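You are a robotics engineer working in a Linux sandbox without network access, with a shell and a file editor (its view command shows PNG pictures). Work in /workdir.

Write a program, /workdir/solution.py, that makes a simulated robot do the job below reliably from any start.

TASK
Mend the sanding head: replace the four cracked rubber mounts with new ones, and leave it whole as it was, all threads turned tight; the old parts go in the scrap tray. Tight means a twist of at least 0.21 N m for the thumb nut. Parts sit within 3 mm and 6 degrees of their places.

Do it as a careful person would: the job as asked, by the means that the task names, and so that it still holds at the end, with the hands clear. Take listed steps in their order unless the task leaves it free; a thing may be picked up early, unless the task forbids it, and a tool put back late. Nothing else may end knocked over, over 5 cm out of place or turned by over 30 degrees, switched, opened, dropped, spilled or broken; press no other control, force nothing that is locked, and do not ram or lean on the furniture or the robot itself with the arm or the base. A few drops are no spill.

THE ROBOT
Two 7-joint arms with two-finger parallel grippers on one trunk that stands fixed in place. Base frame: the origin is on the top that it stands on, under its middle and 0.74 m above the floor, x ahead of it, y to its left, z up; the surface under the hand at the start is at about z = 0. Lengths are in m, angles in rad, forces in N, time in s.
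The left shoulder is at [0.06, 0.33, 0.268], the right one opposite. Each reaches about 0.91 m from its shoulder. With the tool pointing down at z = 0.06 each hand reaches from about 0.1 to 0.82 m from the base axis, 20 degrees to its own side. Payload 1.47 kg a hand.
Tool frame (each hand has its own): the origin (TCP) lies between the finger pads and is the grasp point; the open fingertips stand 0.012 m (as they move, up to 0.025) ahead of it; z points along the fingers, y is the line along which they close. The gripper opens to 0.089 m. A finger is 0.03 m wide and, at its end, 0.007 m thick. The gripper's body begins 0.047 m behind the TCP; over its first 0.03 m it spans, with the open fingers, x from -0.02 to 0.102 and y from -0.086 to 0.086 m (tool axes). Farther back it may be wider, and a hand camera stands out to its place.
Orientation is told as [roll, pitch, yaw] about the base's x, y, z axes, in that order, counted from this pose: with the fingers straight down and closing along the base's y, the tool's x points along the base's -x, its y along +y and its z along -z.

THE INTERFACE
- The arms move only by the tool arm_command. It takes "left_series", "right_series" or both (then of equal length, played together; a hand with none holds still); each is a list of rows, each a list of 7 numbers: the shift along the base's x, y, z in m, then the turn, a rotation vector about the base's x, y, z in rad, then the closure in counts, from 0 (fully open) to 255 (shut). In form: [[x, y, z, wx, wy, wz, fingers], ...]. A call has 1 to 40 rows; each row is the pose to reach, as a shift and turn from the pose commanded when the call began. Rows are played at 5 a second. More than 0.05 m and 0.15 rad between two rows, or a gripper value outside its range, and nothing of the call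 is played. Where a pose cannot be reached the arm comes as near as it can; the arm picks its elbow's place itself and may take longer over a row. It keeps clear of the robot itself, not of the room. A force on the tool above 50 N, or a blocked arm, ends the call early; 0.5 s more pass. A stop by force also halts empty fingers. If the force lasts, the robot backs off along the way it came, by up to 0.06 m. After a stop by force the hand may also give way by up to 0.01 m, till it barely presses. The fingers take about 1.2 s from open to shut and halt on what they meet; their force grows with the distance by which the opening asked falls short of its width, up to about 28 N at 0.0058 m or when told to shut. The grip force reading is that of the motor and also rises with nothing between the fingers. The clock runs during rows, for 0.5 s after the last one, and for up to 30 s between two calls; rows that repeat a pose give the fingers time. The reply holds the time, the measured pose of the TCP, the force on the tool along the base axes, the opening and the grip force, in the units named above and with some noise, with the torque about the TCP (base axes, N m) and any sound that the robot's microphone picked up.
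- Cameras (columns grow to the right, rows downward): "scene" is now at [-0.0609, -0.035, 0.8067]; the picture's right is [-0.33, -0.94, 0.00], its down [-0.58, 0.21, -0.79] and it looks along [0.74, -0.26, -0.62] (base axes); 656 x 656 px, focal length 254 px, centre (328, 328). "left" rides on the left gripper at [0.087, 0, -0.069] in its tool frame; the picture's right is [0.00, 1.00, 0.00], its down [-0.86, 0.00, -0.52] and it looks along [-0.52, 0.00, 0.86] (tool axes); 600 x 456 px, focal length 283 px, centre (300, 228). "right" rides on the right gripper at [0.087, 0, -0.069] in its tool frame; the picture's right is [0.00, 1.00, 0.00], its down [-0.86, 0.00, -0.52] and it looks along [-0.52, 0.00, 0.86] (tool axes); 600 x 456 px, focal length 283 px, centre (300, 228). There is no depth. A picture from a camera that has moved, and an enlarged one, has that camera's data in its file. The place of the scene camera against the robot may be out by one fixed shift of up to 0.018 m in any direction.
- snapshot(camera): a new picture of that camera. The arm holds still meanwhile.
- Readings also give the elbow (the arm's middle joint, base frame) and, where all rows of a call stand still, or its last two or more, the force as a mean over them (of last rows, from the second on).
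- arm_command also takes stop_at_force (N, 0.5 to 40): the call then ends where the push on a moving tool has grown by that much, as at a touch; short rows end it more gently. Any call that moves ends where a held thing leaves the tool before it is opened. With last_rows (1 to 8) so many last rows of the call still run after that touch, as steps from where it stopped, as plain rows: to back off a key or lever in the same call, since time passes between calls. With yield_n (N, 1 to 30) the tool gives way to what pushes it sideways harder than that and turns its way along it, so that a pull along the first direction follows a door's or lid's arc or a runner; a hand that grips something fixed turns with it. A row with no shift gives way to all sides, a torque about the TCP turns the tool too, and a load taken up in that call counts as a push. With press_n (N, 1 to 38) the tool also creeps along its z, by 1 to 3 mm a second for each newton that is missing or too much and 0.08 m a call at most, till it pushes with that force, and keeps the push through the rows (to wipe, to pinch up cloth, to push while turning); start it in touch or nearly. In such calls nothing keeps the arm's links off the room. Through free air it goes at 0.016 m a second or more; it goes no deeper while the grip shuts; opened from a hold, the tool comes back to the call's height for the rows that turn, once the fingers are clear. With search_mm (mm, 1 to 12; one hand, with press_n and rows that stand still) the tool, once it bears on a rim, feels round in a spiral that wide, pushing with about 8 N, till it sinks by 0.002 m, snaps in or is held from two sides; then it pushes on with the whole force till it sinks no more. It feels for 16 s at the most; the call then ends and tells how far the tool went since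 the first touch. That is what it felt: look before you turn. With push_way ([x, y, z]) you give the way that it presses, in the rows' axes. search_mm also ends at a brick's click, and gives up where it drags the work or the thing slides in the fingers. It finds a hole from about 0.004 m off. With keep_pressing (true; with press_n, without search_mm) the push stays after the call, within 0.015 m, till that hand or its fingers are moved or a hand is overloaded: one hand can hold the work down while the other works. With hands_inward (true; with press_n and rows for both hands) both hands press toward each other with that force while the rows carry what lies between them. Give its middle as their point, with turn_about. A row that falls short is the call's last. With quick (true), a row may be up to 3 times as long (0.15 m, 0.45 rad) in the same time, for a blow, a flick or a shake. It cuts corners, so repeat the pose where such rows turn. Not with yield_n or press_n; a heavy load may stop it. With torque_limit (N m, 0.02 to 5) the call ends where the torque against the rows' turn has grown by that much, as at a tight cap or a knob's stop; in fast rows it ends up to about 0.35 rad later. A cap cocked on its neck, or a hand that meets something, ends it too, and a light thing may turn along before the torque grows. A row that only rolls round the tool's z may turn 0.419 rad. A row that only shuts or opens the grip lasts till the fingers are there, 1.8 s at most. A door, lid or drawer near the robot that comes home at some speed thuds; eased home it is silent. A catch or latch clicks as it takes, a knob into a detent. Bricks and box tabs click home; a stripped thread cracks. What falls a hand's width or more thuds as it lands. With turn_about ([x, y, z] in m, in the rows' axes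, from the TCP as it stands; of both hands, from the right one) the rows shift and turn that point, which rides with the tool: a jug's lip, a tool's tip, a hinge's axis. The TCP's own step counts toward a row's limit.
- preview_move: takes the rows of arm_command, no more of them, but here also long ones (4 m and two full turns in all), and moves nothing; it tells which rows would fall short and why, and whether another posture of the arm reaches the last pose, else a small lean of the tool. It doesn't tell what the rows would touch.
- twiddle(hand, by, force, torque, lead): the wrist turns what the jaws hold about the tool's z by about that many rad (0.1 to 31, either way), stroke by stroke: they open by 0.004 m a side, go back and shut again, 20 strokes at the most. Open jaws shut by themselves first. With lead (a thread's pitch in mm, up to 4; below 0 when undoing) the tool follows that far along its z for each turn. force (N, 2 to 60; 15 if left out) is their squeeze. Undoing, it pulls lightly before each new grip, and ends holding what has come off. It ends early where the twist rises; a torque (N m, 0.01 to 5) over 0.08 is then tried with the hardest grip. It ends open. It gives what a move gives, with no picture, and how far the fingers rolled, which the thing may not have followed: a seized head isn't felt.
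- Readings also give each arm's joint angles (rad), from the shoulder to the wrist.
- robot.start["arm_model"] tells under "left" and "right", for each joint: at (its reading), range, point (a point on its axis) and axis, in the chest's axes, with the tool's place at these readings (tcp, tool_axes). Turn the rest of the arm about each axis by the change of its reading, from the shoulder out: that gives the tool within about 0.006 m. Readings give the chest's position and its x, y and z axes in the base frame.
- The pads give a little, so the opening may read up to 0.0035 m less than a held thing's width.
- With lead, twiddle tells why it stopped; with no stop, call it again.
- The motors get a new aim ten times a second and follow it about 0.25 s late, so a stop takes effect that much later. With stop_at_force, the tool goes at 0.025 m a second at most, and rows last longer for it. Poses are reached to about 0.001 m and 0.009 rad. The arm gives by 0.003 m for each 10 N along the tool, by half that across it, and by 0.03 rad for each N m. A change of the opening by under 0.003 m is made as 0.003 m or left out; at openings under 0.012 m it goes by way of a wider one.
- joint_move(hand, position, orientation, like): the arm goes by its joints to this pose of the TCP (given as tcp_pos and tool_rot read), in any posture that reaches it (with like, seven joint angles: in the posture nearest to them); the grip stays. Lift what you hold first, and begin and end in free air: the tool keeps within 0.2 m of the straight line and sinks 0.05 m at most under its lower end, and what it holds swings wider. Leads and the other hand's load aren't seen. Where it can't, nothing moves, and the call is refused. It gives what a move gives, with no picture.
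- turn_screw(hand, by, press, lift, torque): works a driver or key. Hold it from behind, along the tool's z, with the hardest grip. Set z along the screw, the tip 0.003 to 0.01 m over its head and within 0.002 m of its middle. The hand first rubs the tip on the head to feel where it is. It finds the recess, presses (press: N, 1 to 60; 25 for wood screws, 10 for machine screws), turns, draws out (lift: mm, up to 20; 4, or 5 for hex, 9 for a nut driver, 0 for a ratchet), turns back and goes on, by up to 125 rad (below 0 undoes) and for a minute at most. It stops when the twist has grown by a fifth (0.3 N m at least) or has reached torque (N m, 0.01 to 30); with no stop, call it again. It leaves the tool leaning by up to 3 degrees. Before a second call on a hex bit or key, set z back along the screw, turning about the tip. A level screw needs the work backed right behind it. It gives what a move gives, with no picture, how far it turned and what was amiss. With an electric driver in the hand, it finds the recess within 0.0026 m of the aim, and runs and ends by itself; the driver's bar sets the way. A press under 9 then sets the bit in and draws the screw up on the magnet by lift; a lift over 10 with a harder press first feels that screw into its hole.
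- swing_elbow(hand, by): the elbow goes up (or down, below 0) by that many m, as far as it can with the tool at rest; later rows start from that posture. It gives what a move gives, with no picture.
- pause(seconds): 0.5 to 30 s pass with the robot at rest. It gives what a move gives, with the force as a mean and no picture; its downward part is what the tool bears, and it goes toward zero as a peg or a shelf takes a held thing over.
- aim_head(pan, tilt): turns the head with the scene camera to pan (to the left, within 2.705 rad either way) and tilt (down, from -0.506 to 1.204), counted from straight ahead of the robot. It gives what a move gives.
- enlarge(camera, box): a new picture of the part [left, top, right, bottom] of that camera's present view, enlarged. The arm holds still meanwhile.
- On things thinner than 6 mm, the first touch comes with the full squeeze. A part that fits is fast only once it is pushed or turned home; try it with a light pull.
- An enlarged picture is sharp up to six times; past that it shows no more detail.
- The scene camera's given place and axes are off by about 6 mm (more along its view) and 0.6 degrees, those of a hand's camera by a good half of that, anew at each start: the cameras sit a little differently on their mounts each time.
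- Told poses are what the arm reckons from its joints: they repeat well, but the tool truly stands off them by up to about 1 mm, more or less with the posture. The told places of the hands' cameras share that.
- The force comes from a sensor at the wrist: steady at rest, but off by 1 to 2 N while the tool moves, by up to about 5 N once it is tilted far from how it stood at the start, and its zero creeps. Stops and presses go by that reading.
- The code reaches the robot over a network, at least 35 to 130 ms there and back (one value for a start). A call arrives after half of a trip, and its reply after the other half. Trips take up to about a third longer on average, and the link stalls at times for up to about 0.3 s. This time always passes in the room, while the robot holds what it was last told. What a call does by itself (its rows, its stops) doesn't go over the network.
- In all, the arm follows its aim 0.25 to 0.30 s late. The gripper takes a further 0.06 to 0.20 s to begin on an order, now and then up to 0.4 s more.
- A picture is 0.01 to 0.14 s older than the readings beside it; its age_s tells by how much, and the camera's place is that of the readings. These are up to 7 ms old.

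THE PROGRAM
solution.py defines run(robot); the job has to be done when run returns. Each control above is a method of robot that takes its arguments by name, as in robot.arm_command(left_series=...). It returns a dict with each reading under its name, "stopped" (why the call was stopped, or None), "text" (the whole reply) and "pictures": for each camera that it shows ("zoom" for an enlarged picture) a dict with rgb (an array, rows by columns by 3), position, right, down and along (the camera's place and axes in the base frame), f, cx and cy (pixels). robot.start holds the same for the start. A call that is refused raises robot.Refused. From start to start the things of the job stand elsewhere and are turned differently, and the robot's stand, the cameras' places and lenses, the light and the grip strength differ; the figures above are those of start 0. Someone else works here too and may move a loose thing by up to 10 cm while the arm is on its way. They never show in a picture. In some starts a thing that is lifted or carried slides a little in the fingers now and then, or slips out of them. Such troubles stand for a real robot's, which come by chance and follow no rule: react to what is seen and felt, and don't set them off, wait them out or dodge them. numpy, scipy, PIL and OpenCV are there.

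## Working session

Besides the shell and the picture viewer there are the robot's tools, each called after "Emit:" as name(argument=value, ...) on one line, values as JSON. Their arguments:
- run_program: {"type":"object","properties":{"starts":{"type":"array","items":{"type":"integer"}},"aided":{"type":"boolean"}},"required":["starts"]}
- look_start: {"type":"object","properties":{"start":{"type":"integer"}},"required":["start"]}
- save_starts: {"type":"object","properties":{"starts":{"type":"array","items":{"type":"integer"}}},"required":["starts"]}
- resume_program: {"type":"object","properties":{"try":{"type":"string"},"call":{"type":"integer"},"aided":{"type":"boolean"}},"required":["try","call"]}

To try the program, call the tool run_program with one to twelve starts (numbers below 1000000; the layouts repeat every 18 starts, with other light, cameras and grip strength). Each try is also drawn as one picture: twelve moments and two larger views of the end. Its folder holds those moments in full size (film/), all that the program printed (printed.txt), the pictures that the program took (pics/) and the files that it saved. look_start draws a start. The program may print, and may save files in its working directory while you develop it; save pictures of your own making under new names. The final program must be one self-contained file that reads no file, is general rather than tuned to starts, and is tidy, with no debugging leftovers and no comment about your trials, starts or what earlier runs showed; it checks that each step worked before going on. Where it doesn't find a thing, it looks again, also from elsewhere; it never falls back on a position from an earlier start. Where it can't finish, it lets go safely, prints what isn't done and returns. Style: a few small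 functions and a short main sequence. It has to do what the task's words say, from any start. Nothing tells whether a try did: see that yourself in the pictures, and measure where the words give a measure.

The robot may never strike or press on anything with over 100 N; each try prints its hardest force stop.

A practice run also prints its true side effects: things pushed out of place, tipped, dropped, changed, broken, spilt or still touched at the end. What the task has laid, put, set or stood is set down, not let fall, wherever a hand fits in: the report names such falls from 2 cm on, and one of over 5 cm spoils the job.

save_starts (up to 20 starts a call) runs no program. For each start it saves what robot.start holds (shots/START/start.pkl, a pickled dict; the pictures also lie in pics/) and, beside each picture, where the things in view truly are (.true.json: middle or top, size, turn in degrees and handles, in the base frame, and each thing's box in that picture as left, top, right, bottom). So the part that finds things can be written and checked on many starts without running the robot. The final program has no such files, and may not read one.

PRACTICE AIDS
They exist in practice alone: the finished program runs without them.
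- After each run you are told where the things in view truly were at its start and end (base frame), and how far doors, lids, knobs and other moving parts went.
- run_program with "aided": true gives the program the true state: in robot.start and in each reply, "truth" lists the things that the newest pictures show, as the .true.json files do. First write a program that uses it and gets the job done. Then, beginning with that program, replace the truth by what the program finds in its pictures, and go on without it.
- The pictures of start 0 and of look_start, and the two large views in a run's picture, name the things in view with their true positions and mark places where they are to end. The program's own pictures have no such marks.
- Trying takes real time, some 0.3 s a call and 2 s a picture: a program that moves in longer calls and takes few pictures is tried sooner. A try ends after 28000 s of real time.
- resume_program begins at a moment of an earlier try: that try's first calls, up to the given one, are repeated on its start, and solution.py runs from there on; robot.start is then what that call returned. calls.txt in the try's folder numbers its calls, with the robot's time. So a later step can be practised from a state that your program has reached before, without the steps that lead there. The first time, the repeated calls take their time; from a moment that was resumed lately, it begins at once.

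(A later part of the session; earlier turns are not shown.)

```bash
cd /workdir; cat -n dev/main.py | sed -n 1,450p
```

```text
     1	"""Replaces the four rubber mounts of a sanding head, working with one arm and its hand camera.
     2	
     3	Places on the bench are told in the frame of the head: u along the pad and away from the robot, v to its left.
     4	The yaw of a hand is the direction in which its camera looks; the fingers close across it.
     5	"""
     6	from collections import namedtuple
     7	from contextlib import suppress
     8	
     9	import cv2
    10	import numpy as np
    11	from scipy.optimize import least_squares
    12	from scipy.spatial.transform import Rotation
    13	
    14	# Ranges of hue in degrees, of saturation, and of brightness as a share of the green bench's
    15	COLOURS = dict(red=(-12, 6.2, 0.35, 1, 0.25, 9), salmon=(5.2, 15, 0.3, 0.56, 0.7, 9), rubber=(14, 29.5, 0.28, 1, 0.3, 9),
    16	               wood=(29.5, 52, 0.25, 0.6, 0.6, 9), brass=(35, 54, 0.58, 1, 0.4, 9), green=(90, 165, 0.07, 0.3, 0.35, 9),
    17	               slate=(175, 290, 0, 0.2, 0.65, 9), neutral=(-60, 300, 0, 0.024, 0.9, 9), warm=(-60, 185, 0, 0.07, 0.9, 9),
    18	               glare=(-60, 300, 0, 0.2, 1.95, 9), black=(-60, 300, 0, 0.07, 0, 0.9))
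    19	STEEL = 'neutral warm glare'
    20	BENCH_GREEN, TOP_GREY = np.array([0.878, 1, 0.896]), np.array([0.987, 1, 1.033])
    21	
    22	# grip: height of the tool point over the top face; seat: height of that face in the whole head
    23	Kind = namedtuple('Kind', 'name colour length width height grip seat')
    24	PAD = Kind('pad', 'salmon', 0.174, 0.058, 0.034, -0.002, 0.141)
    25	NUT = Kind('nut', 'brass', 0.028, 0.028, 0.012, 0.0145, 0.132)
    26	WASHER = Kind('washer', STEEL, 0.024, 0.024, 0.006, 0.0203, 0.120)
    27	PLATE = Kind('plate', STEEL, 0.170, 0.058, 0.010, 0.0125, 0.114)
    28	OLD = Kind('old mount', 'rubber', 0.016, 0.016, 0.030, 0.005, 0.104)
    29	NEW = Kind('new mount', 'rubber', 0.016, 0.016, 0.030, 0.005, 0.104)
    30	LYING = Kind('lying mount', 'rubber', 0.024, 0.016, 0.016, 0.011, None)
    31	TRAY = Kind('tray', 'red', 0.140, 0.110, 0.030, 0, None)
    32	BLOCK = Kind('block', 'wood', 0.176, 0.080, 0.016, 0, None)
    33	OUTLINES = {PAD: PAD._replace(colour='salmon black'), LYING: OLD}  # what to look for when it may lie any way up
    34	MOUNT_HOLES = [(0.062, 0.018), (-0.062, 0.018), (0.062, -0.018), (-0.062, -0.018)]
    35	SCRAP_SPOTS = [(0.03, 0.02), (0.03, -0.02), (-0.03, 0.02), (-0.03, -0.02)]
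    36	CARRIER_TOP, SPINDLE_TOP, STUD, TRAY_FLOOR, PAD_BODY = 0.080, 0.131, 0.006, 0.004, 0.027
    37	THREAD_PITCH, THREAD_LENGTH, NUT_TWIST = 1.25, 0.0075, 0.3
    38	
    39	BENCH_VIEWS = [(0.12, -0.12, 0.5), (-0.16, -0.1, 0.5), (-0.18, -0.04, 1)]  # u, v, yaw in half turns
    40	TRAVEL_Z, HIGH_Z, FINGERTIP, WIDE_OPEN, LEG, SLANT = 0.19, 0.23, 0.025, 0.089, 0.15, np.pi / 3
    41	UP, FLAT = np.array([0, 0, 1.0]), np.array([1.0, 1.0, 0])
    42	
    43	
    44	class Unfinished(Exception):
    45	    pass
    46	
    47	
    48	class Lost(Unfinished):
    49	    pass
    50	
    51	
    52	def turned(points, yaw):
    53	    cos, sin = np.cos(yaw), np.sin(yaw)
    54	    return np.asarray(points) @ [[cos, sin, 0], [-sin, cos, 0], [0, 0, 1]]
    55	
    56	
    57	def wrapped(angle, period=2 * np.pi):
    58	    return (angle + period / 2) % period - period / 2
    59	
    60	
    61	def apart(a, b):
    62	    return np.linalg.norm((a - b)[..., :2], axis=-1)
    63	
    64	
    65	def lattice(half_x, half_y, step):
    66	    xs, ys = (np.linspace(-half, half, 2 * int(round(half / step)) + 1) for half in (half_x, half_y))
    67	    return np.stack(np.meshgrid(xs, ys, [0.0], indexing='ij'), -1)[:, :, 0]
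    68	
    69	
    70	class Thing:
    71	    """A part or a place for one, told by the middle of its top face."""
    72	
    73	    def __init__(self, kind, top, yaw=0.0, loose=True):
    74	        self.kind, self.top, self.yaw, self.loose = kind, np.array(top, float), yaw, loose
    75	        self.lost = False
    76	
    77	    @property
    78	    def round(self):
    79	        return self.kind.length == self.kind.width
    80	
    81	    def point(self, local):
    82	        return self.top + turned(local, self.yaw)
    83	
    84	    def local(self, points):
    85	        return turned(points - self.top, -self.yaw)
    86	
    87	    def covers(self, points, margin=0.0):
    88	        return (abs(self.local(points)[..., :2]) < np.array([self.kind.length, self.kind.width]) / 2 + margin).all(-1)
    89	
    90	    def move_to(self, place):
    91	        self.top, self.yaw, self.loose = place.top.copy(), place.yaw, place.loose
    92	
    93	
    94	# ---------------------------------------------------------------- seeing
    95	
    96	def smoothed(picture):
    97	    return cv2.GaussianBlur(picture['rgb'].astype('f4'), (0, 0), 1.0) + 4
    98	
    99	
   100	def white_balance(picture):
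   101	    """The gains that give the bench its true green; None if it is out of view."""
   102	    rgb = smoothed(picture)
   103	    red, blue = np.log(rgb[..., 0] / rgb[..., 1]), np.log(rgb[..., 2] / rgb[..., 1])
   104	    bench = rgb[(red + blue < -0.18) & (abs(red - blue) < 0.4) & (rgb[..., 1] > 35)]
   105	    return BENCH_GREEN / np.median(bench / bench[:, 1:2], 0) / np.median(bench[:, 1]) if len(bench) > 1500 else None
   106	
   107	
   108	def camera_frame(picture):
   109	    return np.array([picture[key] for key in ('position', 'right', 'down', 'along')])
   110	
   111	
   112	class View:
   113	    """A picture as hue, saturation and brightness, with the place and axes of its camera."""
   114	
   115	    def __init__(self, picture, gains, frame, fix=np.zeros(6)):
   116	        self.f, self.centre, self.frame = picture['f'], np.array([picture['cx'], picture['cy']]) - 0.5, frame
   117	        self.rgb = (smoothed(picture) * gains).astype('f4')
   118	        self.hsv = cv2.cvtColor(self.rgb, cv2.COLOR_RGB2HSV)
   119	        self.hsv[..., 0] = (self.hsv[..., 0] + 60) % 360 - 60
   120	        self.visible = np.ones(self.hsv.shape[:2], 'u1')
   121	        self.correct(fix)
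   122	
   123	    def correct(self, fix):
   124	        self.origin = self.frame[0] + fix[:3] @ self.frame[1:]
   125	        self.axes = Rotation.from_rotvec(fix[3:]).as_matrix() @ self.frame[1:]
   126	
   127	    def pixel(self, points):
   128	        rays = (points - self.origin) @ self.axes.T
   129	        return rays[..., :2] / np.maximum(rays[..., 2:], 1e-3) * self.f + self.centre
   130	
   131	    def place(self, pixels, z):
   132	        rays = np.c_[(pixels - self.centre) / self.f, np.ones(len(pixels))] @ self.axes
   133	        return self.origin + rays * (z - self.origin[2]) / rays[:, 2:]
   134	
   135	    def sample(self, image, points):
   136	        return cv2.remap(image.astype('f4'), self.pixel(points).astype('f4'), None, cv2.INTER_LINEAR)
   137	
   138	    def shows(self, colour, points):
   139	        masks = [cv2.inRange(self.hsv, COLOURS[name][::2], COLOURS[name][1::2]) for name in colour.split()]
   140	        return self.sample(np.any(masks, 0) * self.visible, points)
   141	
   142	    def hide(self, thing):
   143	        outline = thing.point(rim(thing)[0] + 0.005 * rim(thing)[1])
   144	        pixels = self.pixel(np.vstack([outline, outline - thing.kind.height * UP]))
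   145	        cv2.fillConvexPoly(self.visible, cv2.convexHull(np.clip(pixels, -5000, 5000).astype('i4')), 0)
   146	
   147	
   148	def rim(thing):
   149	    """Points on the edge of the top face and their outward normals, in the thing's own frame."""
   150	    half = np.array([thing.kind.length, thing.kind.width, 0]) / 2
   151	    if thing.round:
   152	        normals = np.array([turned([1, 0, 0], angle) for angle in np.radians(np.arange(0, 360, 7.5))])
   153	        return normals * half, normals
   154	    normals = np.repeat([[1, 0, 0], [0, 1, 0], [-1, 0, 0], [0, -1, 0]], 24, 0)
   155	    return (normals + turned(normals, np.pi / 2) * np.tile(np.linspace(-0.85, 0.85, 24), 4)[:, None]) * half, normals
   156	
   157	
   158	def stencil(kind, yaw, step):
   159	    border = kind.width / 6
   160	    half = step * np.ceil((np.hypot(kind.length, kind.width) / 2 + border) / step)
   161	    x, y, _ = np.moveaxis(abs(turned(lattice(half, half, step), -yaw)), -1, 0)
   162	    beyond = np.hypot(x, y) - kind.width / 2 if kind.length == kind.width else \
   163	        np.maximum(x - kind.length / 2, y - kind.width / 2)
   164	    inside, around = beyond < 0, (beyond >= 0) & (beyond < border)
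   165	    return (inside / inside.sum() - around / around.sum()).astype('f4')
   166	
   167	
   168	def match(views, thing, reach, allowed=lambda points: True):
   169	    """The best likeness of the thing within reach of its place, and how like it is, up to 1."""
   170	    kind, step = thing.kind, thing.kind.width / 14
   171	    points = thing.top + lattice(reach + kind.length * 0.7, reach + kind.length * 0.7, step)
   172	    mask = np.max([view.shows(kind.colour, points) for view in views], 0)
   173	    near = (apart(points, thing.top) <= reach) & allowed(points)
   174	    yaws = thing.yaw + np.radians([0] if thing.round else np.arange(-90, 90, 5))
   175	    scores = np.array([cv2.filter2D(mask, -1, stencil(kind, yaw, step)) * near for yaw in yaws])
   176	    turn, i, j = np.unravel_index(scores.argmax(), scores.shape)
   177	    return Thing(kind, points[i, j], yaws[turn]), scores.max()
   178	
   179	
   180	def edges(view, thing, reach):
   181	    points, normals = rim(thing)
   182	    lines = thing.point(points[:, None] + normals[:, None] * np.linspace(-reach, reach, 31)[:, None])
   183	    inside = view.shows(thing.kind.colour, lines)
   184	    seen = view.sample(view.visible, lines).min(1) > 0.99
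   185	    good = seen & (inside[:, :4].mean(1) > 0.9) & (inside[:, -4:].mean(1) < 0.1)
   186	    offsets = (inside.sum(1, keepdims=True) - 15.5) / 15 * reach
   187	    return view.pixel(thing.point(points + normals * offsets))[good], points[good], normals[good]
   188	
   189	
   190	def fit(views, thing, reaches, fix=None):
   191	    """Moves the thing onto its edges in the views, and with fix the camera too. Tells the share that agrees."""
   192	    def misfit(x):
   193	        trial = Thing(thing.kind, [x[0], x[1], thing.top[2]], x[2])
   194	        for view in views if fix is not None else []:
   195	            view.correct(x[4:])
   196	        gaps = [((trial.local(view.place(pixels, trial.top[2])) - points) * normals).sum(1) - x[3]
   197	                for view, (pixels, points, normals) in zip(views, found)]
   198	        return np.concatenate(gaps + [x[3:4], 0.05 * (x[:3] - [*thing.top[:2], thing.yaw]) * [1, 1, 0.1]])
   199	
   200	    x = np.r_[thing.top[:2], thing.yaw, 0, [] if fix is None else fix]
   201	    for reach in reaches:
   202	        found = [edges(view, thing, reach) for view in views]
   203	        x = least_squares(misfit, x, loss='soft_l1', f_scale=2e-4, max_nfev=100).x
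   204	        thing.top[:2], thing.yaw = x[:2], x[2]
   205	    if fix is not None:
   206	        fix[:] = x[4:]
   207	    return (abs(misfit(x)[:-4]) < 7e-4).sum() / len(views) / len(rim(thing)[0])
   208	
   209	
   210	# ---------------------------------------------------------------- moving
   211	
   212	class Hand:
   213	    def __init__(self, robot, side):
   214	        self.robot, self.side, self.mirror = robot, side, 1 if side == 'left' else -1
   215	        self.shoulder = np.array([0.06, 0.33 * self.mirror, 0])
   216	        self.opening, self.pitch, self.held, self.narrowest = WIDE_OPEN, 0.0, None, 0.0
   217	        self.gains, self.fix = None, np.zeros(6)
   218	        self.by_wall = side == 'left'
   219	        self.note(robot.start)
   220	        self.lens = robot.start['pictures'][side]
   221	        frame = camera_frame(self.lens)
   222	        frame[0] -= self.position
   223	        self.camera = Rotation.from_euler('xyz', self.angles).inv().apply(frame)
   224	
   225	    def read(self, name):
   226	        return np.array(self.reply[f'{self.side}_{name}'])
   227	
   228	    def note(self, reply, trust=1.0):
   229	        """Keeps track of the commanded pose, drawn toward the measured one, and of the thing in the fingers."""
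   230	        self.reply = reply
   231	        position, angles = self.read('tcp_pos'), self.read('tool_rot')
   232	        if trust < 1 and not reply['stopped'] and np.linalg.norm(position - self.position) < 0.004:
   233	            self.position = self.position + trust * (position - self.position)
   234	            self.angles = self.angles + trust * wrapped(angles - self.angles)
   235	        else:
   236	            expected = self.bearing(position) + np.pi + self.mirror * self.read('joint angles')[6]
   237	            angles[2] = expected + wrapped(angles[2] - expected)
   238	            self.position, self.angles = position, angles
   239	        if self.held and ('left the tool' in reply['text']
   240	                          or not self.narrowest < self.read('width') / self.held.kind.width < 1.15):
   241	            lost, self.held = self.held, None
   242	            raise Lost(f'the {lost.kind.name} is not in the fingers')
   243	        return reply['text']
   244	
   245	    def bearing(self, position):
   246	        return np.arctan2(*(position - self.shoulder)[1::-1])
   247	
   248	    def wrist_turn(self, position, yaw):
   249	        return wrapped(yaw - self.bearing(position) - np.pi)
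   250	
   251	    def unwound(self, position, yaw):
   252	        return self.bearing(position) + np.pi + self.wrist_turn(position, yaw)
   253	
   254	    def play(self, rows, trust=0.3, **options):
   255	        series = [[*map(float, row), max(0.0, 255 * (1 - self.opening / WIDE_OPEN))] for row in rows]
   256	        return self.note(self.robot.arm_command(**{self.side + '_series': series}, **options), trust)
   257	
   258	    def go(self, position, yaw=None, step=0.035, **options):
   259	        """A straight move with the fingers down, or at the set pitch. False if something stopped it."""
   260	        position = np.array(position, float)
   261	        yaw = self.angles[2] if yaw is None else self.unwound(position, yaw)
   262	        for _ in range(4):
   263	            shift, turn = position - self.position, [0, self.pitch, yaw] - self.angles
   264	            count = int(max(1, np.ceil(np.linalg.norm(shift) / step), np.ceil(np.linalg.norm(turn) / 0.14)))
   265	            shares = np.arange(1, min(count, 22) + 1)[:, None] / count
   266	            turns = Rotation.from_euler('xyz', self.angles + shares * turn) * Rotation.from_euler('xyz', self.angles).inv()
   267	            self.position, self.angles = self.position + shares[-1] * shift, self.angles + shares[-1] * turn
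   268	            self.play(np.c_[shares * shift, turns.as_rotvec()], **options)
   269	            if shares[-1] == 1 or self.reply['stopped']:
   270	                break
   271	        return not self.reply['stopped']
   272	
   273	    def level(self, z, **options):
   274	        return self.go([*self.position[:2], z], **options)
   275	
   276	    def feel(self, position, force=4):
   277	        """A slow move that ends at a touch; as the force is noisy, a touch has to be felt twice. True if it touched."""
   278	        return not any(self.go(position, step=0.003, stop_at_force=force) for _ in range(2))
   279	
   280	    def travel(self, position, yaw):
   281	        """Up, across and down. The arm by the wall goes in short legs and minds its elbow between them."""
   282	        if self.position[2] < TRAVEL_Z - 0.005:
   283	            self.level(TRAVEL_Z)
   284	        self.pitch = 0.0
   285	        over = np.array([*position[:2], max(TRAVEL_Z, position[2])])
   286	        for _ in range(12):
   287	            if self.by_wall:
   288	                self.tuck_elbow()
   289	            start, turn = self.position, self.unwound(over, yaw) - self.angles[2]
   290	            share = 1 / max(1, np.ceil(apart(over, start) / LEG), np.ceil(abs(turn) / 1.7)) if self.by_wall else 1
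   291	            if not self.go(start + share * (over - start), self.angles[2] + share * turn):
   292	                self.go(start)
   293	                break
   294	            if share == 1:
   295	                if (position[2] >= TRAVEL_Z or self.go(position)) and apart(self.position, position) < 0.01:
   296	                    return
   297	                break
   298	        raise Unfinished('the arm is blocked or out of reach')
   299	
   300	    def lean(self):
   301	        return -self.mirror * turned(self.read('elbow') - self.shoulder, -self.bearing(self.position))[1]
   302	
   303	    def swing(self, by):
   304	        self.note(self.robot.swing_elbow(hand=self.side, by=by))
   305	
   306	    def tuck_elbow(self):
   307	        """An upright elbow can rise into a shelf or fall toward the wall; leaning inward it stays low and clear."""
   308	        for station in (self.position * FLAT, self.shoulder + [0.55, 0, 0]):
   309	            if self.lean() < 0.015:
   310	                self.go(station + max(self.position[2], HIGH_Z) * UP)
   311	            if self.lean() < -0.05:
   312	                self.swing(0.1)
   313	            for side in (-1, 1):
   314	                like = np.r_[side * np.pi / 2 - self.bearing(station), side * 0.6, -side * 1.4, 2.1, -side * 0.6, 1.2,
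   315	                             self.read('joint angles')[6]]
   316	                with suppress(self.robot.Refused):
   317	                    if self.lean() < 0.015:
   318	                        self.note(self.robot.joint_move(hand=self.side, position=self.position.tolist(), like=like.tolist(),
   319	                                                        orientation=wrapped(self.angles).tolist()))
   320	        if self.lean() < 0.015:
   321	            raise Unfinished('the elbow cannot be kept clear of the wall')
   322	        if self.lean() < 0.13:
   323	            self.swing(-0.03)
   324	
   325	    def jaws(self, opening):
   326	        self.opening = opening
   327	        self.play(np.zeros((1, 6)), trust=0)
   328	
   329	    def grasp(self, thing, narrowest=0.75):
   330	        self.held, self.narrowest = thing, narrowest
   331	        self.jaws(0)
   332	
   333	    def let_go(self, opening):
   334	        self.held = None
   335	        self.jaws(opening)
   336	
   337	    def press(self, force, **options):
   338	        return self.play(np.zeros((2 if options else 10, 6)), trust=1, press_n=force, **options)
   339	
   340	    def twiddle(self, by, **options):
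   341	        """Turns a nut in strokes of half a turn, in the middle of the wrist's range."""
   342	        self.go(self.position, self.angles[2] + np.sign(by) * np.pi / 2 - self.mirror * self.read('joint angles')[6])
   343	        text = self.note(self.robot.twiddle(hand=self.side, by=by, lead=float(np.sign(by)) * THREAD_PITCH, **options))
   344	        self.opening = float(self.read('width'))
   345	        return text
   346	
   347	    def look(self, point=None, radius=1.0):
   348	        """A view from the hand at rest, enlarged round the point if one is given."""
   349	        self.note(self.robot.pause(seconds=0.5), trust=0)
   350	        frame = Rotation.from_euler('xyz', self.read('tool_rot')).apply(self.camera)
   351	        frame[0] += self.read('tcp_pos')
   352	        if point is None:
   353	            picture = self.robot.snapshot(camera=self.side)['pictures'][self.side]
   354	        else:
   355	            size, ray = np.array(self.lens['rgb'].shape[1::-1]), frame[1:] @ (point - frame[0])
   356	            half = size * np.clip(self.lens['f'] * radius / ray[2] / size[1], 1 / 12, 1 / 2)
   357	            middle = np.clip(size / 2 + self.lens['f'] * ray[:2] / ray[2], half, size - half)
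   358	            box = [int(round(edge)) for edge in np.r_[middle - half, middle + half]]
   359	            picture = self.robot.enlarge(camera=self.side, box=box)['pictures']['zoom']
   360	        if self.gains is None:
   361	            self.gains = white_balance(picture)
   362	        return View(picture, 0 if self.gains is None else self.gains, frame, self.fix)
   363	
   364	
   365	# ---------------------------------------------------------------- finding room
   366	
   367	def opening_for(kind):
   368	    return kind.width + (0.026 if kind is PAD else 0.014)
   369	
   370	
   371	def hand_boxes(kind):
   372	    """The open hand as boxes round the tool point: back, front, half width, underside."""
   373	    half = opening_for(kind) / 2
   374	    return [(-0.015, 0.015, half + 0.008, -0.025), (-0.018, 0.018, half + 0.016, -0.015),
   375	            (-0.02, 0.02, half + 0.03, 0.01), (-0.02, 0.02, half + 0.042, 0.025),
   376	            (-0.102, 0.02, 0.05, 0.047), (-0.02, 0.02, 0.086, 0.047), (-0.102, 0.058, 0.06, 0.078)]
   377	
   378	
   379	def slanted_hand_boxes(kind):
   380	    """The further room that the hand needs to stand a thing on its end."""
   381	    end, floor = kind.length / 2, -kind.height - kind.grip
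   382	    return [(-end - 0.11, end + 0.1, 0.09, floor + 0.016), (-end - 0.13, end + 0.16, 0.07, floor + 0.045),
   383	            (-end - 0.13, end + 0.27, 0.07, floor + 0.09)]
   384	
   385	
   386	def ease(hand, cloud, position, yaw, boxes):
   387	    """How well a pose suits the hand: its gap to the obstacles, up to 0.02 m, less what is awkward for the arm."""
   388	    x, y, z = turned(cloud[cloud[:, 2] > position[2] - FINGERTIP - 0.001] - position, -yaw).T
   389	    gap = min(np.max([back - x, x - front, abs(y) - half, 2 * (under - z)], 0).min(initial=0.02)
   390	              for back, front, half, under in boxes)
   391	    cramped = max(0, (0.35 if hand.by_wall else 0.3) - apart(position, hand.shoulder))
   392	    return 2 * gap - 0.1 * cramped - (abs(hand.wrist_turn(position, yaw)) > 2.4)
   393	
   394	
   395	class Bench:
   396	    """What is known of the workplace: the head, the things, and where the green bench and the grey top lie bare."""
   397	    STEP = 0.005
   398	
   399	    def __init__(self, head, views, idle_hand):
   400	        self.head, self.idle_hand, self.things = head, idle_hand, []
   401	        self.cells = head.point(lattice(0.55, 0.4, self.STEP)) * FLAT
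   402	        u, v, _ = np.moveaxis(head.local(self.cells), -1, 0)
   403	        self.green, grey = (self.opened(np.max([view.shows(colour, self.cells) for view in views], 0) > 0.9)
   404	                            for colour in ('green', 'slate'))
   405	        hull = cv2.convexHull(cv2.findNonZero(self.green.astype('u1')))
   406	        outline = cv2.fillConvexPoly(np.zeros(u.shape, 'u1'), hull, 1) > 0
   407	        self.inland = v - v[outline].min()
   408	        self.grey = grey & (u < u[outline].min()) & (self.inland > 0) & (apart(self.cells, 0) > 0.2)
   409	        self.ground = outline | (cv2.dilate(self.grey.astype('u1'), np.ones((9, 9))) > 0) & (self.inland > 0)
   410	        self.clutter = ~self.green & (outline | (v > 0) & (u > u[outline].min())) & ((abs(u) > 0.1) | (abs(v) > 0.08))
   411	
   412	    def tint(self, views):
   413	        """The gains that give the grey top its true, faintly blue colour, by which it differs from steel."""
   414	        colours = np.vstack([view.sample(view.rgb, self.cells)[self.grey & (view.shows('slate', self.cells) > 0.9)]
   415	                             for view in views])
   416	        return TOP_GREY / np.median(colours / colours[:, 1:2], 0) if len(colours) > 100 else 1
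   417	
   418	    @staticmethod
   419	    def opened(mask):
   420	        return cv2.morphologyEx(mask.astype('u1'), cv2.MORPH_OPEN, np.ones((3, 3))) > 0
   421	
   422	    def at(self, grid, points):
   423	        index = np.round(self.head.local(points)[..., :2] / self.STEP).astype(int) + np.array(grid.shape) // 2
   424	        index = np.clip(index, 0, np.array(grid.shape) - 1)
   425	        return grid[index[..., 0], index[..., 1]]
   426	
   427	    def seat(self, kind, u=0.0, v=0.0):
   428	        yaw = self.head.yaw + (np.pi / 2 if kind in (OLD, NEW) else np.pi)
   429	        return Thing(kind, self.head.point([u, v, kind.seat - PAD.seat]), yaw, loose=False)
   430	
   431	    def add(self, thing):
   432	        self.things.append(thing)
   433	        return thing
   434	
   435	    def obstacles(self, but=None):
   436	        """Points on the tops of all that the hand must keep off; clutter of unknown shape counts as tall."""
   437	        fixed = [lattice(0.086, 0.038, 0.01) + CARRIER_TOP * UP, lattice(0.07, 0.055, 0.01) + 0.008 * UP,
   438	                 lattice(0.012, 0.03, 0.01) + [0, 0.065, 0.07], SPINDLE_TOP * UP]
   439	        clouds = [self.head.point(points - PAD.seat * UP) for points in fixed]
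   440	        clouds += [self.idle_hand + lattice(0.05, 0.05, 0.01), self.cells[::2, ::2][self.clutter[::2, ::2]] + 0.27 * UP]
   441	        clouds += [thing.point(rim(thing)[0] if thing.kind is TRAY else
   442	                               lattice(thing.kind.length / 2, thing.kind.width / 2, 0.008))
   443	                   for thing in self.things if thing is not but]
   444	        return np.vstack([cloud.reshape(-1, 3) for cloud in clouds])
   445	
   446	    def parking_place(self, hand, kind, but=None, for_tipping=False):
   447	        """A bare spot near the head with room for the hand, which for tipping leans to one side of the arm."""
   448	        free = ~np.any([thing.covers(self.cells) for thing in self.things if thing.loose and thing is not but], 0)
   449	        margin = self.STEP * np.max([cv2.distanceTransform((bare & free).astype('u1'), cv2.DIST_L2, 3)
   450	                                     for bare in (self.green, self.grey)], 0)
```

```bash
cd /workdir; cat -n dev/main.py | sed -n 451,900p
```

```text
   451	        reach, detour = apart(self.cells, hand.shoulder), apart(np.linspace(self.head.top, self.cells, 12), self.idle_hand)
   452	        roomy = (margin > kind.width / 2 + 0.012) & (reach > 0.24) & (reach < 0.68) & (detour.min(0) > 0.17)
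   453	        cloud, footprint = self.obstacles(but), lattice(kind.length / 2, kind.width / 2, 0.01)
   454	        boxes = hand_boxes(kind) + [(-kind.length / 2, kind.length / 2, kind.width / 2, -0.1)]
   455	        boxes += slanted_hand_boxes(kind) if for_tipping else []
   456	
   457	        def yaws(spot):
   458	            if for_tipping:
   459	                return hand.bearing(spot) + np.pi * np.array([0.35, 0.5, 0.65, -0.35, -0.5, -0.65])
   460	            return self.head.yaw + np.pi * np.array([1, 0.5, 1.5, 0.85, 1.15])
   461	
   462	        def merit(place):
   463	            edge = self.at(margin, place.point(footprint)).min()
   464	            return -1 if edge < 0.008 else (
   465	                ease(hand, cloud, place.top + kind.grip * UP, place.yaw, boxes)
   466	                + 0.2 * min(edge, 0.04) + 0.05 * min(self.at(self.inland, place.top), 0.12)
   467	                - 0.04 * apart(place.top, self.head.top) - 0.002 * abs(wrapped(place.yaw - self.head.yaw - np.pi))
   468	                - 0.01 * (kind.colour == STEEL and self.at(self.grey, place.top)))
   469	        best = max((Thing(kind, spot + kind.height * UP, yaw) for spot in self.cells[::3, ::3][roomy[::3, ::3]]
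   470	                    for yaw in yaws(spot)), key=merit, default=None)
   471	        if best is None or merit(best) < -0.02:
   472	            raise Unfinished(f'there is no room to put the {kind.name} down')
   473	        return best
   474	
   475	
   476	# ---------------------------------------------------------------- first look
   477	
   478	def guess_head(robot):
   479	    """Where the pad, or failing that the middle of the bench, shows in the first pictures."""
   480	    views = [View(picture, gains, camera_frame(picture)) for picture in robot.start['pictures'].values()
   481	             if (gains := white_balance(picture)) is not None]
   482	    floor = lattice(0.8, 0.8, 0.01)
   483	    green = [floor[(view.shows('green', floor) > 0.9) & (apart(floor, 0) < 0.75)] for view in views]
   484	    if not sum(map(len, green)):
   485	        raise Unfinished('the bench is not in view')
   486	    middle = Thing(PAD, np.median(np.vstack(green), 0) + PAD.seat * UP)
   487	    pad, score = match(views, middle, 0.3)
   488	    return pad if score > 0.2 else middle
   489	
   490	
   491	def find_head(hand, guess):
   492	    """Finds the pad from above, then measures it from three sides, which also tells how the camera truly sits."""
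   493	    bearing = hand.bearing(guess.top)
   494	    hand.level(0.305)
   495	    hand.go(guess.top * FLAT + 0.305 * UP)
   496	    for shift in ((0, 0, 0), (0.1, 0, 0), (0, 0.1, 0), (0, -0.1, 0)):
   497	        hand.travel(guess.top * FLAT + 0.3 * UP + turned(shift, bearing), bearing + np.pi)
   498	        views = [hand.look()]
   499	        head, score = match(views, guess, 0.25)
   500	        if score > 0.5:
   501	            break
   502	    else:
   503	        raise Unfinished('the sanding head was not found')
   504	    head.yaw = bearing + wrapped(head.yaw - bearing, np.pi)
   505	    for u, turn in ((0, 1.5), (0, 1), (-0.04, 0.5), (0.05, 0.5)):
   506	        hand.travel(head.point([u, 0, 0.065]), head.yaw + turn * np.pi)
   507	        views.append(hand.look())
   508	    if fit(views[1:], head, (0.012, 0.005, 0.002), hand.fix) < 0.5:
   509	        raise Unfinished('the sanding head could not be measured')
   510	    return head, views
   511	
   512	
   513	def stand_aside(hand, head):
   514	    """Takes the idle hand out of the way if it hangs over the open side of the workplace."""
   515	    u, v, z = head.local(hand.position)
   516	    if v < 0:
   517	        hand.go(head.point([u - 0.05, min(v, -0.45), z]))
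   518	    return hand.position
   519	
   520	
   521	# ---------------------------------------------------------------- the job
   522	
   523	class Job:
   524	    def __init__(self, robot):
   525	        guess = guess_head(robot)
   526	        self.hand, self.idle = (Hand(robot, side) for side in ('left', 'right')[::1 if guess.top[1] > 0 else -1])
   527	        self.guess, self.bench, self.spare_mounts = guess, None, []
   528	
   529	    def survey(self):
   530	        head, views = find_head(self.hand, self.guess)
   531	        idle_hand = stand_aside(self.idle, head)
   532	        views += [self.look_over(head, *pose) for pose in BENCH_VIEWS]
   533	        bench = self.bench = Bench(head, views, idle_hand)
   534	        self.hand.gains *= bench.tint(views)
   535	        self.tray, self.block = (bench.add(match(views, Thing(kind, head.top * FLAT + 0.016 * UP), 0.4)[0])
   536	                                 for kind in (TRAY, BLOCK))
   537	        self.tray.top[2] = TRAY.height
   538	        bench.clutter = bench.opened(bench.clutter & ~self.tray.covers(bench.cells, 0.03)
   539	                                     & ~self.block.covers(bench.cells, 0.03))
   540	        self.parts = {kind: bench.add(bench.seat(kind)) for kind in (PAD, NUT, WASHER, PLATE)}
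   541	        self.old_mounts = [bench.add(bench.seat(OLD, *hole)) for hole in MOUNT_HOLES]
   542	        self.locate(self.tray)
   543	        self.find_spares()
   544	
   545	    def look_over(self, head, u, v, turn):
   546	        self.hand.travel(head.point([u, v, 0.13]), head.yaw + turn * np.pi)
   547	        return self.hand.look()
   548	
   549	    def look_down(self, thing):
   550	        """Brings the camera over the thing, with a long thing lying across the picture."""
   551	        def station(yaw):
   552	            return thing.top * FLAT + max(TRAVEL_Z, thing.top[2] + 0.08) * UP \
   553	                + turned([0.08 - 0.4 * thing.kind.width, 0, 0], yaw)
   554	        hand, cloud = self.hand, self.bench.obstacles()
   555	        yaws = thing.yaw + np.pi * np.array([0, 0.5, 1, 1.5] if thing.round else [0.5, 1.5])
   556	        yaw = max(yaws, key=lambda yaw: ease(hand, cloud, station(yaw), yaw, hand_boxes(thing.kind))
   557	                  - 0.002 * abs(wrapped(yaw - hand.angles[2])))
   558	        hand.travel(station(yaw), yaw)
   559	        return hand.look(thing.top, 0.02 + 0.6 * thing.kind.length)
   560	
   561	    def spot(self, thing, least=0.8):
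   562	        """Measures the thing at or near its place; the view that showed it, or None."""
   563	        for _ in range(3):
   564	            view = self.look_down(thing)
   565	            found, score = match([view], thing, 0.015 + thing.kind.width / 2)
   566	            if score < 0.4:
   567	                return None
   568	            share = fit([view], found, (0.004, 0.0015))
   569	            settled = apart(found.top, thing.top) < 0.012 and abs(found.yaw - thing.yaw) < 0.3
   570	            thing.move_to(found)
   571	            if settled:
   572	                return view if share > 0.4 or score > least else None
   573	        return None
   574	
   575	    def locate(self, thing):
   576	        return self.spot(thing) or self.search(thing, thing)
   577	
   578	    def head_top(self):
   579	        return CARRIER_TOP if self.parts[PLATE].loose else PLATE.seat
   580	
   581	    def search(self, outline, thing):
   582	        """Looks over the whole workplace, and on the head, for the outline of a thing that fell or was moved."""
   583	        bench, kind, finds = self.bench, outline.kind, []
   584	        self.hand.level(HIGH_Z)
   585	        for pose in BENCH_VIEWS + [(0.0, -0.05, 1.5), (0.1, -0.05, 1)]:
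   586	            view = self.look_over(bench.head, *pose)
   587	            for other in bench.things:
   588	                if other is not thing and other.kind.colour == kind.colour:
   589	                    view.hide(other)
   590	            for floor, reach in ((0, 0.55), (self.head_top(), 0.09)):
   591	                middle = Thing(kind, bench.head.top * FLAT + (floor + kind.height) * UP, outline.yaw)
   592	                finds.append(match([view], middle, reach, lambda points: bench.at(bench.ground & ~bench.clutter, points)))
   593	        for found, score in sorted(finds, key=lambda find: -find[1])[:4]:
   594	            outline.move_to(found)
   595	            view = score > 0.3 and self.spot(outline, 0.5)
   596	            if view:
   597	                return view
   598	        raise Unfinished(f'the {kind.name} was not found')
   599	
   600	    def sound(self, point, yaw, above=0.02):
   601	        """The height of what lies at the point, felt with the shut fingers."""
   602	        hand = self.hand
   603	        hand.level(max(hand.position[2], point[2] + FINGERTIP + above))
   604	        hand.jaws(0)
   605	        hand.travel(point + (FINGERTIP + above) * UP, yaw)
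   606	        hand.feel(point * FLAT + max(FINGERTIP, point[2] + FINGERTIP - above) * UP)
   607	        return hand.position[2] - FINGERTIP
   608	
   609	    def find_spares(self):
   610	        view = self.locate(self.block)
   611	        self.bench.things = [thing for thing in self.bench.things if thing not in self.spare_mounts]
   612	        self.spare_mounts = []
   613	        for _ in MOUNT_HOLES:
   614	            mount, score = match([view], Thing(NEW, self.block.top + (NEW.height - STUD) * UP, self.block.yaw), 0.1,
   615	                                 self.block.covers)
   616	            if score > 0.35:
   617	                view.hide(mount)
   618	                self.spare_mounts.append(self.bench.add(mount))
   619	
   620	    def next_spare(self, mount):
   621	        """Lets the mount be one of those on the block. False if one is missing there."""
   622	        self.find_spares()
   623	        if len(self.spare_mounts) + sum(thing.kind is NEW and not thing.loose for thing in self.bench.things) < 4:
   624	            return False
   625	        self.bench.things.remove(self.spare_mounts[-1])
   626	        mount.move_to(self.spare_mounts.pop())
   627	        return True
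   628	
   629	    def grip_yaw(self, thing, top):
   630	        cloud, boxes = self.bench.obstacles(but=thing), hand_boxes(thing.kind)
   631	        turns = np.radians(np.arange(-180, 180, 15) if thing.round else [0, 180])
   632	        return thing.yaw + max(turns, key=lambda turn: ease(self.hand, cloud, top + thing.kind.grip * UP,
   633	                                                            thing.yaw + turn, boxes) - 0.002 * abs(turn))
   634	
   635	    def pick(self, thing):
   636	        hand, kind = self.hand, thing.kind
   637	        if thing.loose and not self.spot(thing):
   638	            raise Lost(f'the {kind.name} is not where it was left')
   639	        yaw = self.grip_yaw(thing, thing.top) if thing.loose else thing.yaw
   640	        grip = thing.top + kind.grip * UP
   641	        hand.travel(grip * FLAT + TRAVEL_Z * UP, yaw)
   642	        hand.jaws(opening_for(kind))
   643	        hand.go(thing.top + (FINGERTIP + 0.01) * UP, yaw)
   644	        if hand.feel(grip, 6):
   645	            if hand.position[2] > grip[2] + 0.003:
   646	                raise Lost(f'the {kind.name} is not where it was seen')
   647	            hand.level(hand.position[2] + 0.001)
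   648	        if kind is NUT and not thing.loose:
   649	            self.undo_nut(grip)
   650	        hand.grasp(thing)
   651	        if thing.loose and kind in (PAD, PLATE):
   652	            self.check_grip(thing)
   653	        hand.level(hand.position[2] + 0.012, step=0.004)
   654	        thing.loose = True
   655	        hand.level(TRAVEL_Z)
   656	
   657	    def check_grip(self, thing):
   658	        """A long thing that was moved at the last moment may be held off its middle."""
   659	        view = self.hand.look()
   660	        found, score = match([view], thing, 0.08)
   661	        fit([view], found, (0.006, 0.002))
   662	        if score < 0.4 or abs(found.local(self.hand.position)[0]) > 0.006:
   663	            raise Lost(f'the {thing.kind.name} is not held by its middle')
   664	
   665	    def undo_nut(self, grip):
   666	        """Turns the nut back until it follows a light pull."""
   667	        hand = self.hand
   668	        for _ in range(6):
   669	            if 'come off' in hand.twiddle(-25):
   670	                return
   671	            height = min(hand.position[2], grip[2] + THREAD_LENGTH)
   672	            hand.level(height)
   673	            hand.jaws(0)
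   674	            if not hand.feel(hand.position + 0.005 * UP):
   675	                return
   676	            hand.level(height)
   677	            hand.jaws(opening_for(NUT))
   678	        raise Unfinished('the nut does not come off')
   679	
   680	    def release(self, place, opening=None):
   681	        hand, thing = self.hand, self.hand.held
   682	        thing.move_to(place)
   683	        hand.let_go(opening or opening_for(thing.kind))
   684	        hand.level(hand.position[2] + 0.03, step=0.015)
   685	
   686	    def set_down(self, place, opening=None):
   687	        rest = place.top + place.kind.grip * UP
   688	        self.hand.travel(rest + 0.04 * UP, place.yaw)
   689	        if not self.hand.feel(rest - 0.008 * UP) or self.hand.position[2] > rest[2] + 0.012:
   690	            raise Unfinished(f'the place for the {place.kind.name} is not clear')
   691	        self.release(place, opening)
   692	
   693	    def scrap(self, spot):
   694	        mount = self.hand.held
   695	        self.locate(self.tray)
   696	        top = self.tray.point([*spot, TRAY_FLOOR + mount.kind.height - TRAY.height])
   697	        self.set_down(Thing(mount.kind, top, self.grip_yaw(mount, top)), 0.042)
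   698	        found, score = match([self.look_down(mount)], mount, 0.025)
   699	        if score < 0.3:
   700	            raise Lost('the old mount is not in the tray')
   701	        mount.move_to(found)
   702	
   703	    def insert(self, seat):
   704	        """Lowers the held part onto its seat, feeling round for the holes where it comes to rest too high."""
   705	        hand, kind = self.hand, seat.kind
   706	        home = seat.top + kind.grip * UP
   707	        entry = {NEW: STUD, PLATE: 0.028, WASHER: 0.018, NUT: 0.012, PAD: 0.02}[kind]
   708	        rests_at = home[2] + (THREAD_LENGTH + 0.001 if kind is NUT else 0)
   709	        hand.travel(home + (entry + 0.01) * UP, seat.yaw)
   710	        hand.feel(home - 0.004 * UP)
   711	        if kind is PAD:
   712	            hand.press(25)
   713	        for width in (4, 4, 8):
   714	            if hand.position[2] < rests_at + 0.0015:
   715	                break
   716	            hand.press(25 if kind is PAD else 8, search_mm=width)
   717	        thing = hand.held
   718	        if kind is NUT:
   719	            self.tighten_nut(home)
   720	            hand.held = thing
   721	        self.release(seat)
   722	        if not self.sits_home(seat):
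   723	            thing.loose = True
   724	            raise Lost(f'the {kind.name} does not sit in its place')
   725	
   726	    def tighten_nut(self, home):
   727	        self.hand.held = None
   728	        for _ in range(6):
   729	            if 'torque asked for' in self.hand.twiddle(25, torque=NUT_TWIST):
   730	                return
   731	            self.hand.level(home[2] + 0.002, step=0.003, stop_at_force=6)
   732	        raise Unfinished('the nut does not come tight')
   733	
   734	    def sits_home(self, seat):
   735	        """Touches the top of a fitted part, beside the spindle, to tell its height."""
   736	        touch = seat.point([0, 0, STUD] if seat.kind is NEW else [0.021, 0, 0])
   737	        return abs(self.sound(touch, seat.yaw) - touch[2]) < 0.0025
   738	
   739	    def recover(self, thing):
   740	        """Finds a part whose place is not known, and sees to it that it can be picked up in the usual way."""
   741	        kind = thing.kind
   742	        if kind is NEW and self.next_spare(thing):
   743	            return
   744	        outline = Thing(OUTLINES.get(kind, kind), thing.top, thing.yaw)
   745	        self.search(outline, thing)
   746	        thing.move_to(outline)
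   747	        thing.top[2] = outline.top[2] = self.sound(outline.point([0.021 * (kind is PAD), 0, 0]),
   748	                                                   self.grip_yaw(thing, thing.top), 0.05)
   749	        if kind.colour == 'rubber':
   750	            self.right_mount(thing)
   751	        elif not self.spot(thing):
   752	            place = self.bench.parking_place(self.hand, kind, thing, for_tipping=kind is PAD)
   753	            on_edge = self.fetch(thing, outline, place) < 0.7 * kind.width
   754	            if kind is PAD and (on_edge or not self.spot(thing)):
   755	                self.turn_over(thing, place, on_edge)
   756	
   757	    def fetch(self, thing, outline, place):
   758	        """Takes a part that lies askew and presses it down on a bare place. Tells how wide it was in the fingers."""
   759	        hand = self.hand
   760	        thing.move_to(outline)
   761	        floor = self.head_top() if thing.top[2] > self.head_top() else 0
   762	        hand.travel(thing.top * FLAT + HIGH_Z * UP, self.grip_yaw(thing, thing.top))
   763	        hand.jaws(WIDE_OPEN if thing.kind in (PAD, PLATE) else 0.045)
   764	        hand.feel(thing.top * FLAT + max(thing.top[2] + thing.kind.grip - 0.01, floor + FINGERTIP + 0.001) * UP, 6)
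   765	        hand.grasp(thing, 0.12)
   766	        hand.level(HIGH_Z, step=0.015)
   767	        hand.travel(place.top * FLAT + HIGH_Z * UP, place.yaw)
   768	        hand.level(0.12)
   769	        hand.feel(place.top * FLAT, 10)
   770	        width = hand.read('width')
   771	        self.release(place, WIDE_OPEN)
   772	        return width
   773	
   774	    def right_mount(self, mount):
   775	        """Tells whether a stray mount stands or lies, and stands a new one up."""
   776	        lying = Thing(LYING, mount.top)
   777	        if match([self.look_down(lying)], lying, 0.02)[1] < 0.7 or not self.spot(lying, 0.7):
   778	            mount.top[2] -= STUD
   779	            return
   780	        kind, mount.kind = mount.kind, LYING
   781	        mount.move_to(lying)
   782	        if kind is NEW:
   783	            try:
   784	                place = self.bench.parking_place(self.hand, LYING, mount, for_tipping=True)
   785	                self.pick(mount)
   786	                self.set_down(place)
   787	                self.tip(mount, self.aligned(lying, place), (0.008, 0.018), (0.016, 0.0185))
   788	                mount.top = lying.top * FLAT + NEW.height * UP
   789	            finally:
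   790	                mount.kind = NEW
   791	
   792	    def aligned(self, outline, place):
   793	        """The outline, measured afresh where it was just put down."""
   794	        outline.move_to(place)
   795	        if not self.spot(outline, 0.4):
   796	            raise Lost(f'the {outline.kind.name} is not where it was left')
   797	        return outline
   798	
   799	    def turn_over(self, pad, place, on_edge):
   800	        """Stands the pad on its end and lays it down on its other face."""
   801	        outline, middle = self.aligned(Thing(OUTLINES[PAD], place.top), place), PAD.width / 2 if on_edge else PAD_BODY / 2
   802	        twist = -np.pi / 2 * np.sign(self.hand.wrist_turn(place.top, place.yaw)) * on_edge
   803	        self.tip(pad, outline, (middle, PAD.length / 2), (0.075, 0.029 - middle), twist)
   804	        self.tip(pad, outline, (PAD.length / 2, PAD.height - PAD_BODY / 2), (PAD_BODY / 2 - 0.002, 0.065))
   805	        pad.move_to(outline)
   806	
   807	    def tip(self, thing, place, heights, grip, twist=0.0):
   808	        """Tips a thing back by a quarter turn about its middle, which is at the two heights before and after.
   809	        The grip is told from that middle, ahead and up."""
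   810	        hand, over = self.hand, place.top * FLAT + HIGH_Z * UP
   811	        hand.travel(over + turned([grip[0], 0, 0], place.yaw), place.yaw)
   812	        hand.jaws(opening_for(thing.kind))
   813	        hand.pitch = SLANT
   814	        hand.level(HIGH_Z)
   815	        hand.level(heights[0] + grip[1] + 0.045)
   816	        hand.feel(hand.position * FLAT + (heights[0] + grip[1]) * UP, 6)
   817	        hand.grasp(thing, 0.35)
   818	        hand.level(HIGH_Z, step=0.02)
   819	        hand.pitch = SLANT - np.pi / 2
   820	        hand.go(over - turned([grip[1], 0, 0], place.yaw + twist), place.yaw + twist)
   821	        hand.level(heights[1] + grip[0] + 0.025)
   822	        hand.feel(hand.position - 0.04 * UP, 3)
   823	        hand.let_go(opening_for(thing.kind) + 0.005)
   824	        hand.level(HIGH_Z, step=0.02)
   825	
   826	    def transfer(self, thing, deliver, *where):
   827	        for _ in range(6):
   828	            try:
   829	                if thing.lost:
   830	                    self.recover(thing)
   831	                    thing.lost = False
   832	                self.pick(thing)
   833	                return deliver(*where)
   834	            except Lost:
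   835	                thing.lost = thing.loose
   836	                self.hand.let_go(opening_for(thing.kind))
   837	        raise Unfinished(f'the {thing.kind.name} could not be brought to its place')
   838	
   839	    def take_apart(self):
   840	        places = {kind: self.bench.add(self.bench.parking_place(self.hand, kind)) for kind in (PLATE, WASHER, PAD, NUT)}
   841	        for kind, part in self.parts.items():
   842	            self.bench.things.remove(places[kind])
   843	            self.transfer(part, self.set_down, places[kind])
   844	
   845	    def scrap_old_mounts(self):
   846	        for mount, spot in zip(self.old_mounts, SCRAP_SPOTS):
   847	            self.transfer(mount, self.scrap, spot)
   848	
   849	    def fit_new_mounts(self):
   850	        for hole in MOUNT_HOLES:
   851	            mount = self.bench.add(Thing(NEW, self.block.top))
   852	            mount.lost = True
   853	            self.transfer(mount, self.insert, self.bench.seat(NEW, *hole))
   854	
   855	    def put_together(self):
   856	        for kind in (PLATE, WASHER, NUT, PAD):
   857	            self.transfer(self.parts[kind], self.insert, self.bench.seat(kind))
   858	
   859	    def stand_clear(self):
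   860	        hand = self.hand
   861	        with suppress(Unfinished):
   862	            if hand.held:
   863	                self.set_down(self.bench.parking_place(hand, hand.held.kind))
   864	        with suppress(Unfinished):
   865	            if hand.held:
   866	                hand.feel(hand.position * FLAT)
   867	                self.release(hand.held)
   868	        hand.level(max(hand.position[2], HIGH_Z))
   869	
   870	
   871	def run(robot):
   872	    job, steps = None, [Job.survey, Job.take_apart, Job.scrap_old_mounts, Job.fit_new_mounts, Job.put_together]
   873	    try:
   874	        job = Job(robot)
   875	        while steps:
   876	            steps[0](job)
   877	            steps.pop(0)
   878	    except (Unfinished, robot.Refused) as trouble:
   879	        print(f'Stopped: {trouble}. Not done:', ', '.join(step.__name__.replace('_', ' ') for step in steps))
   880	    if job:
   881	        job.stand_clear()
```

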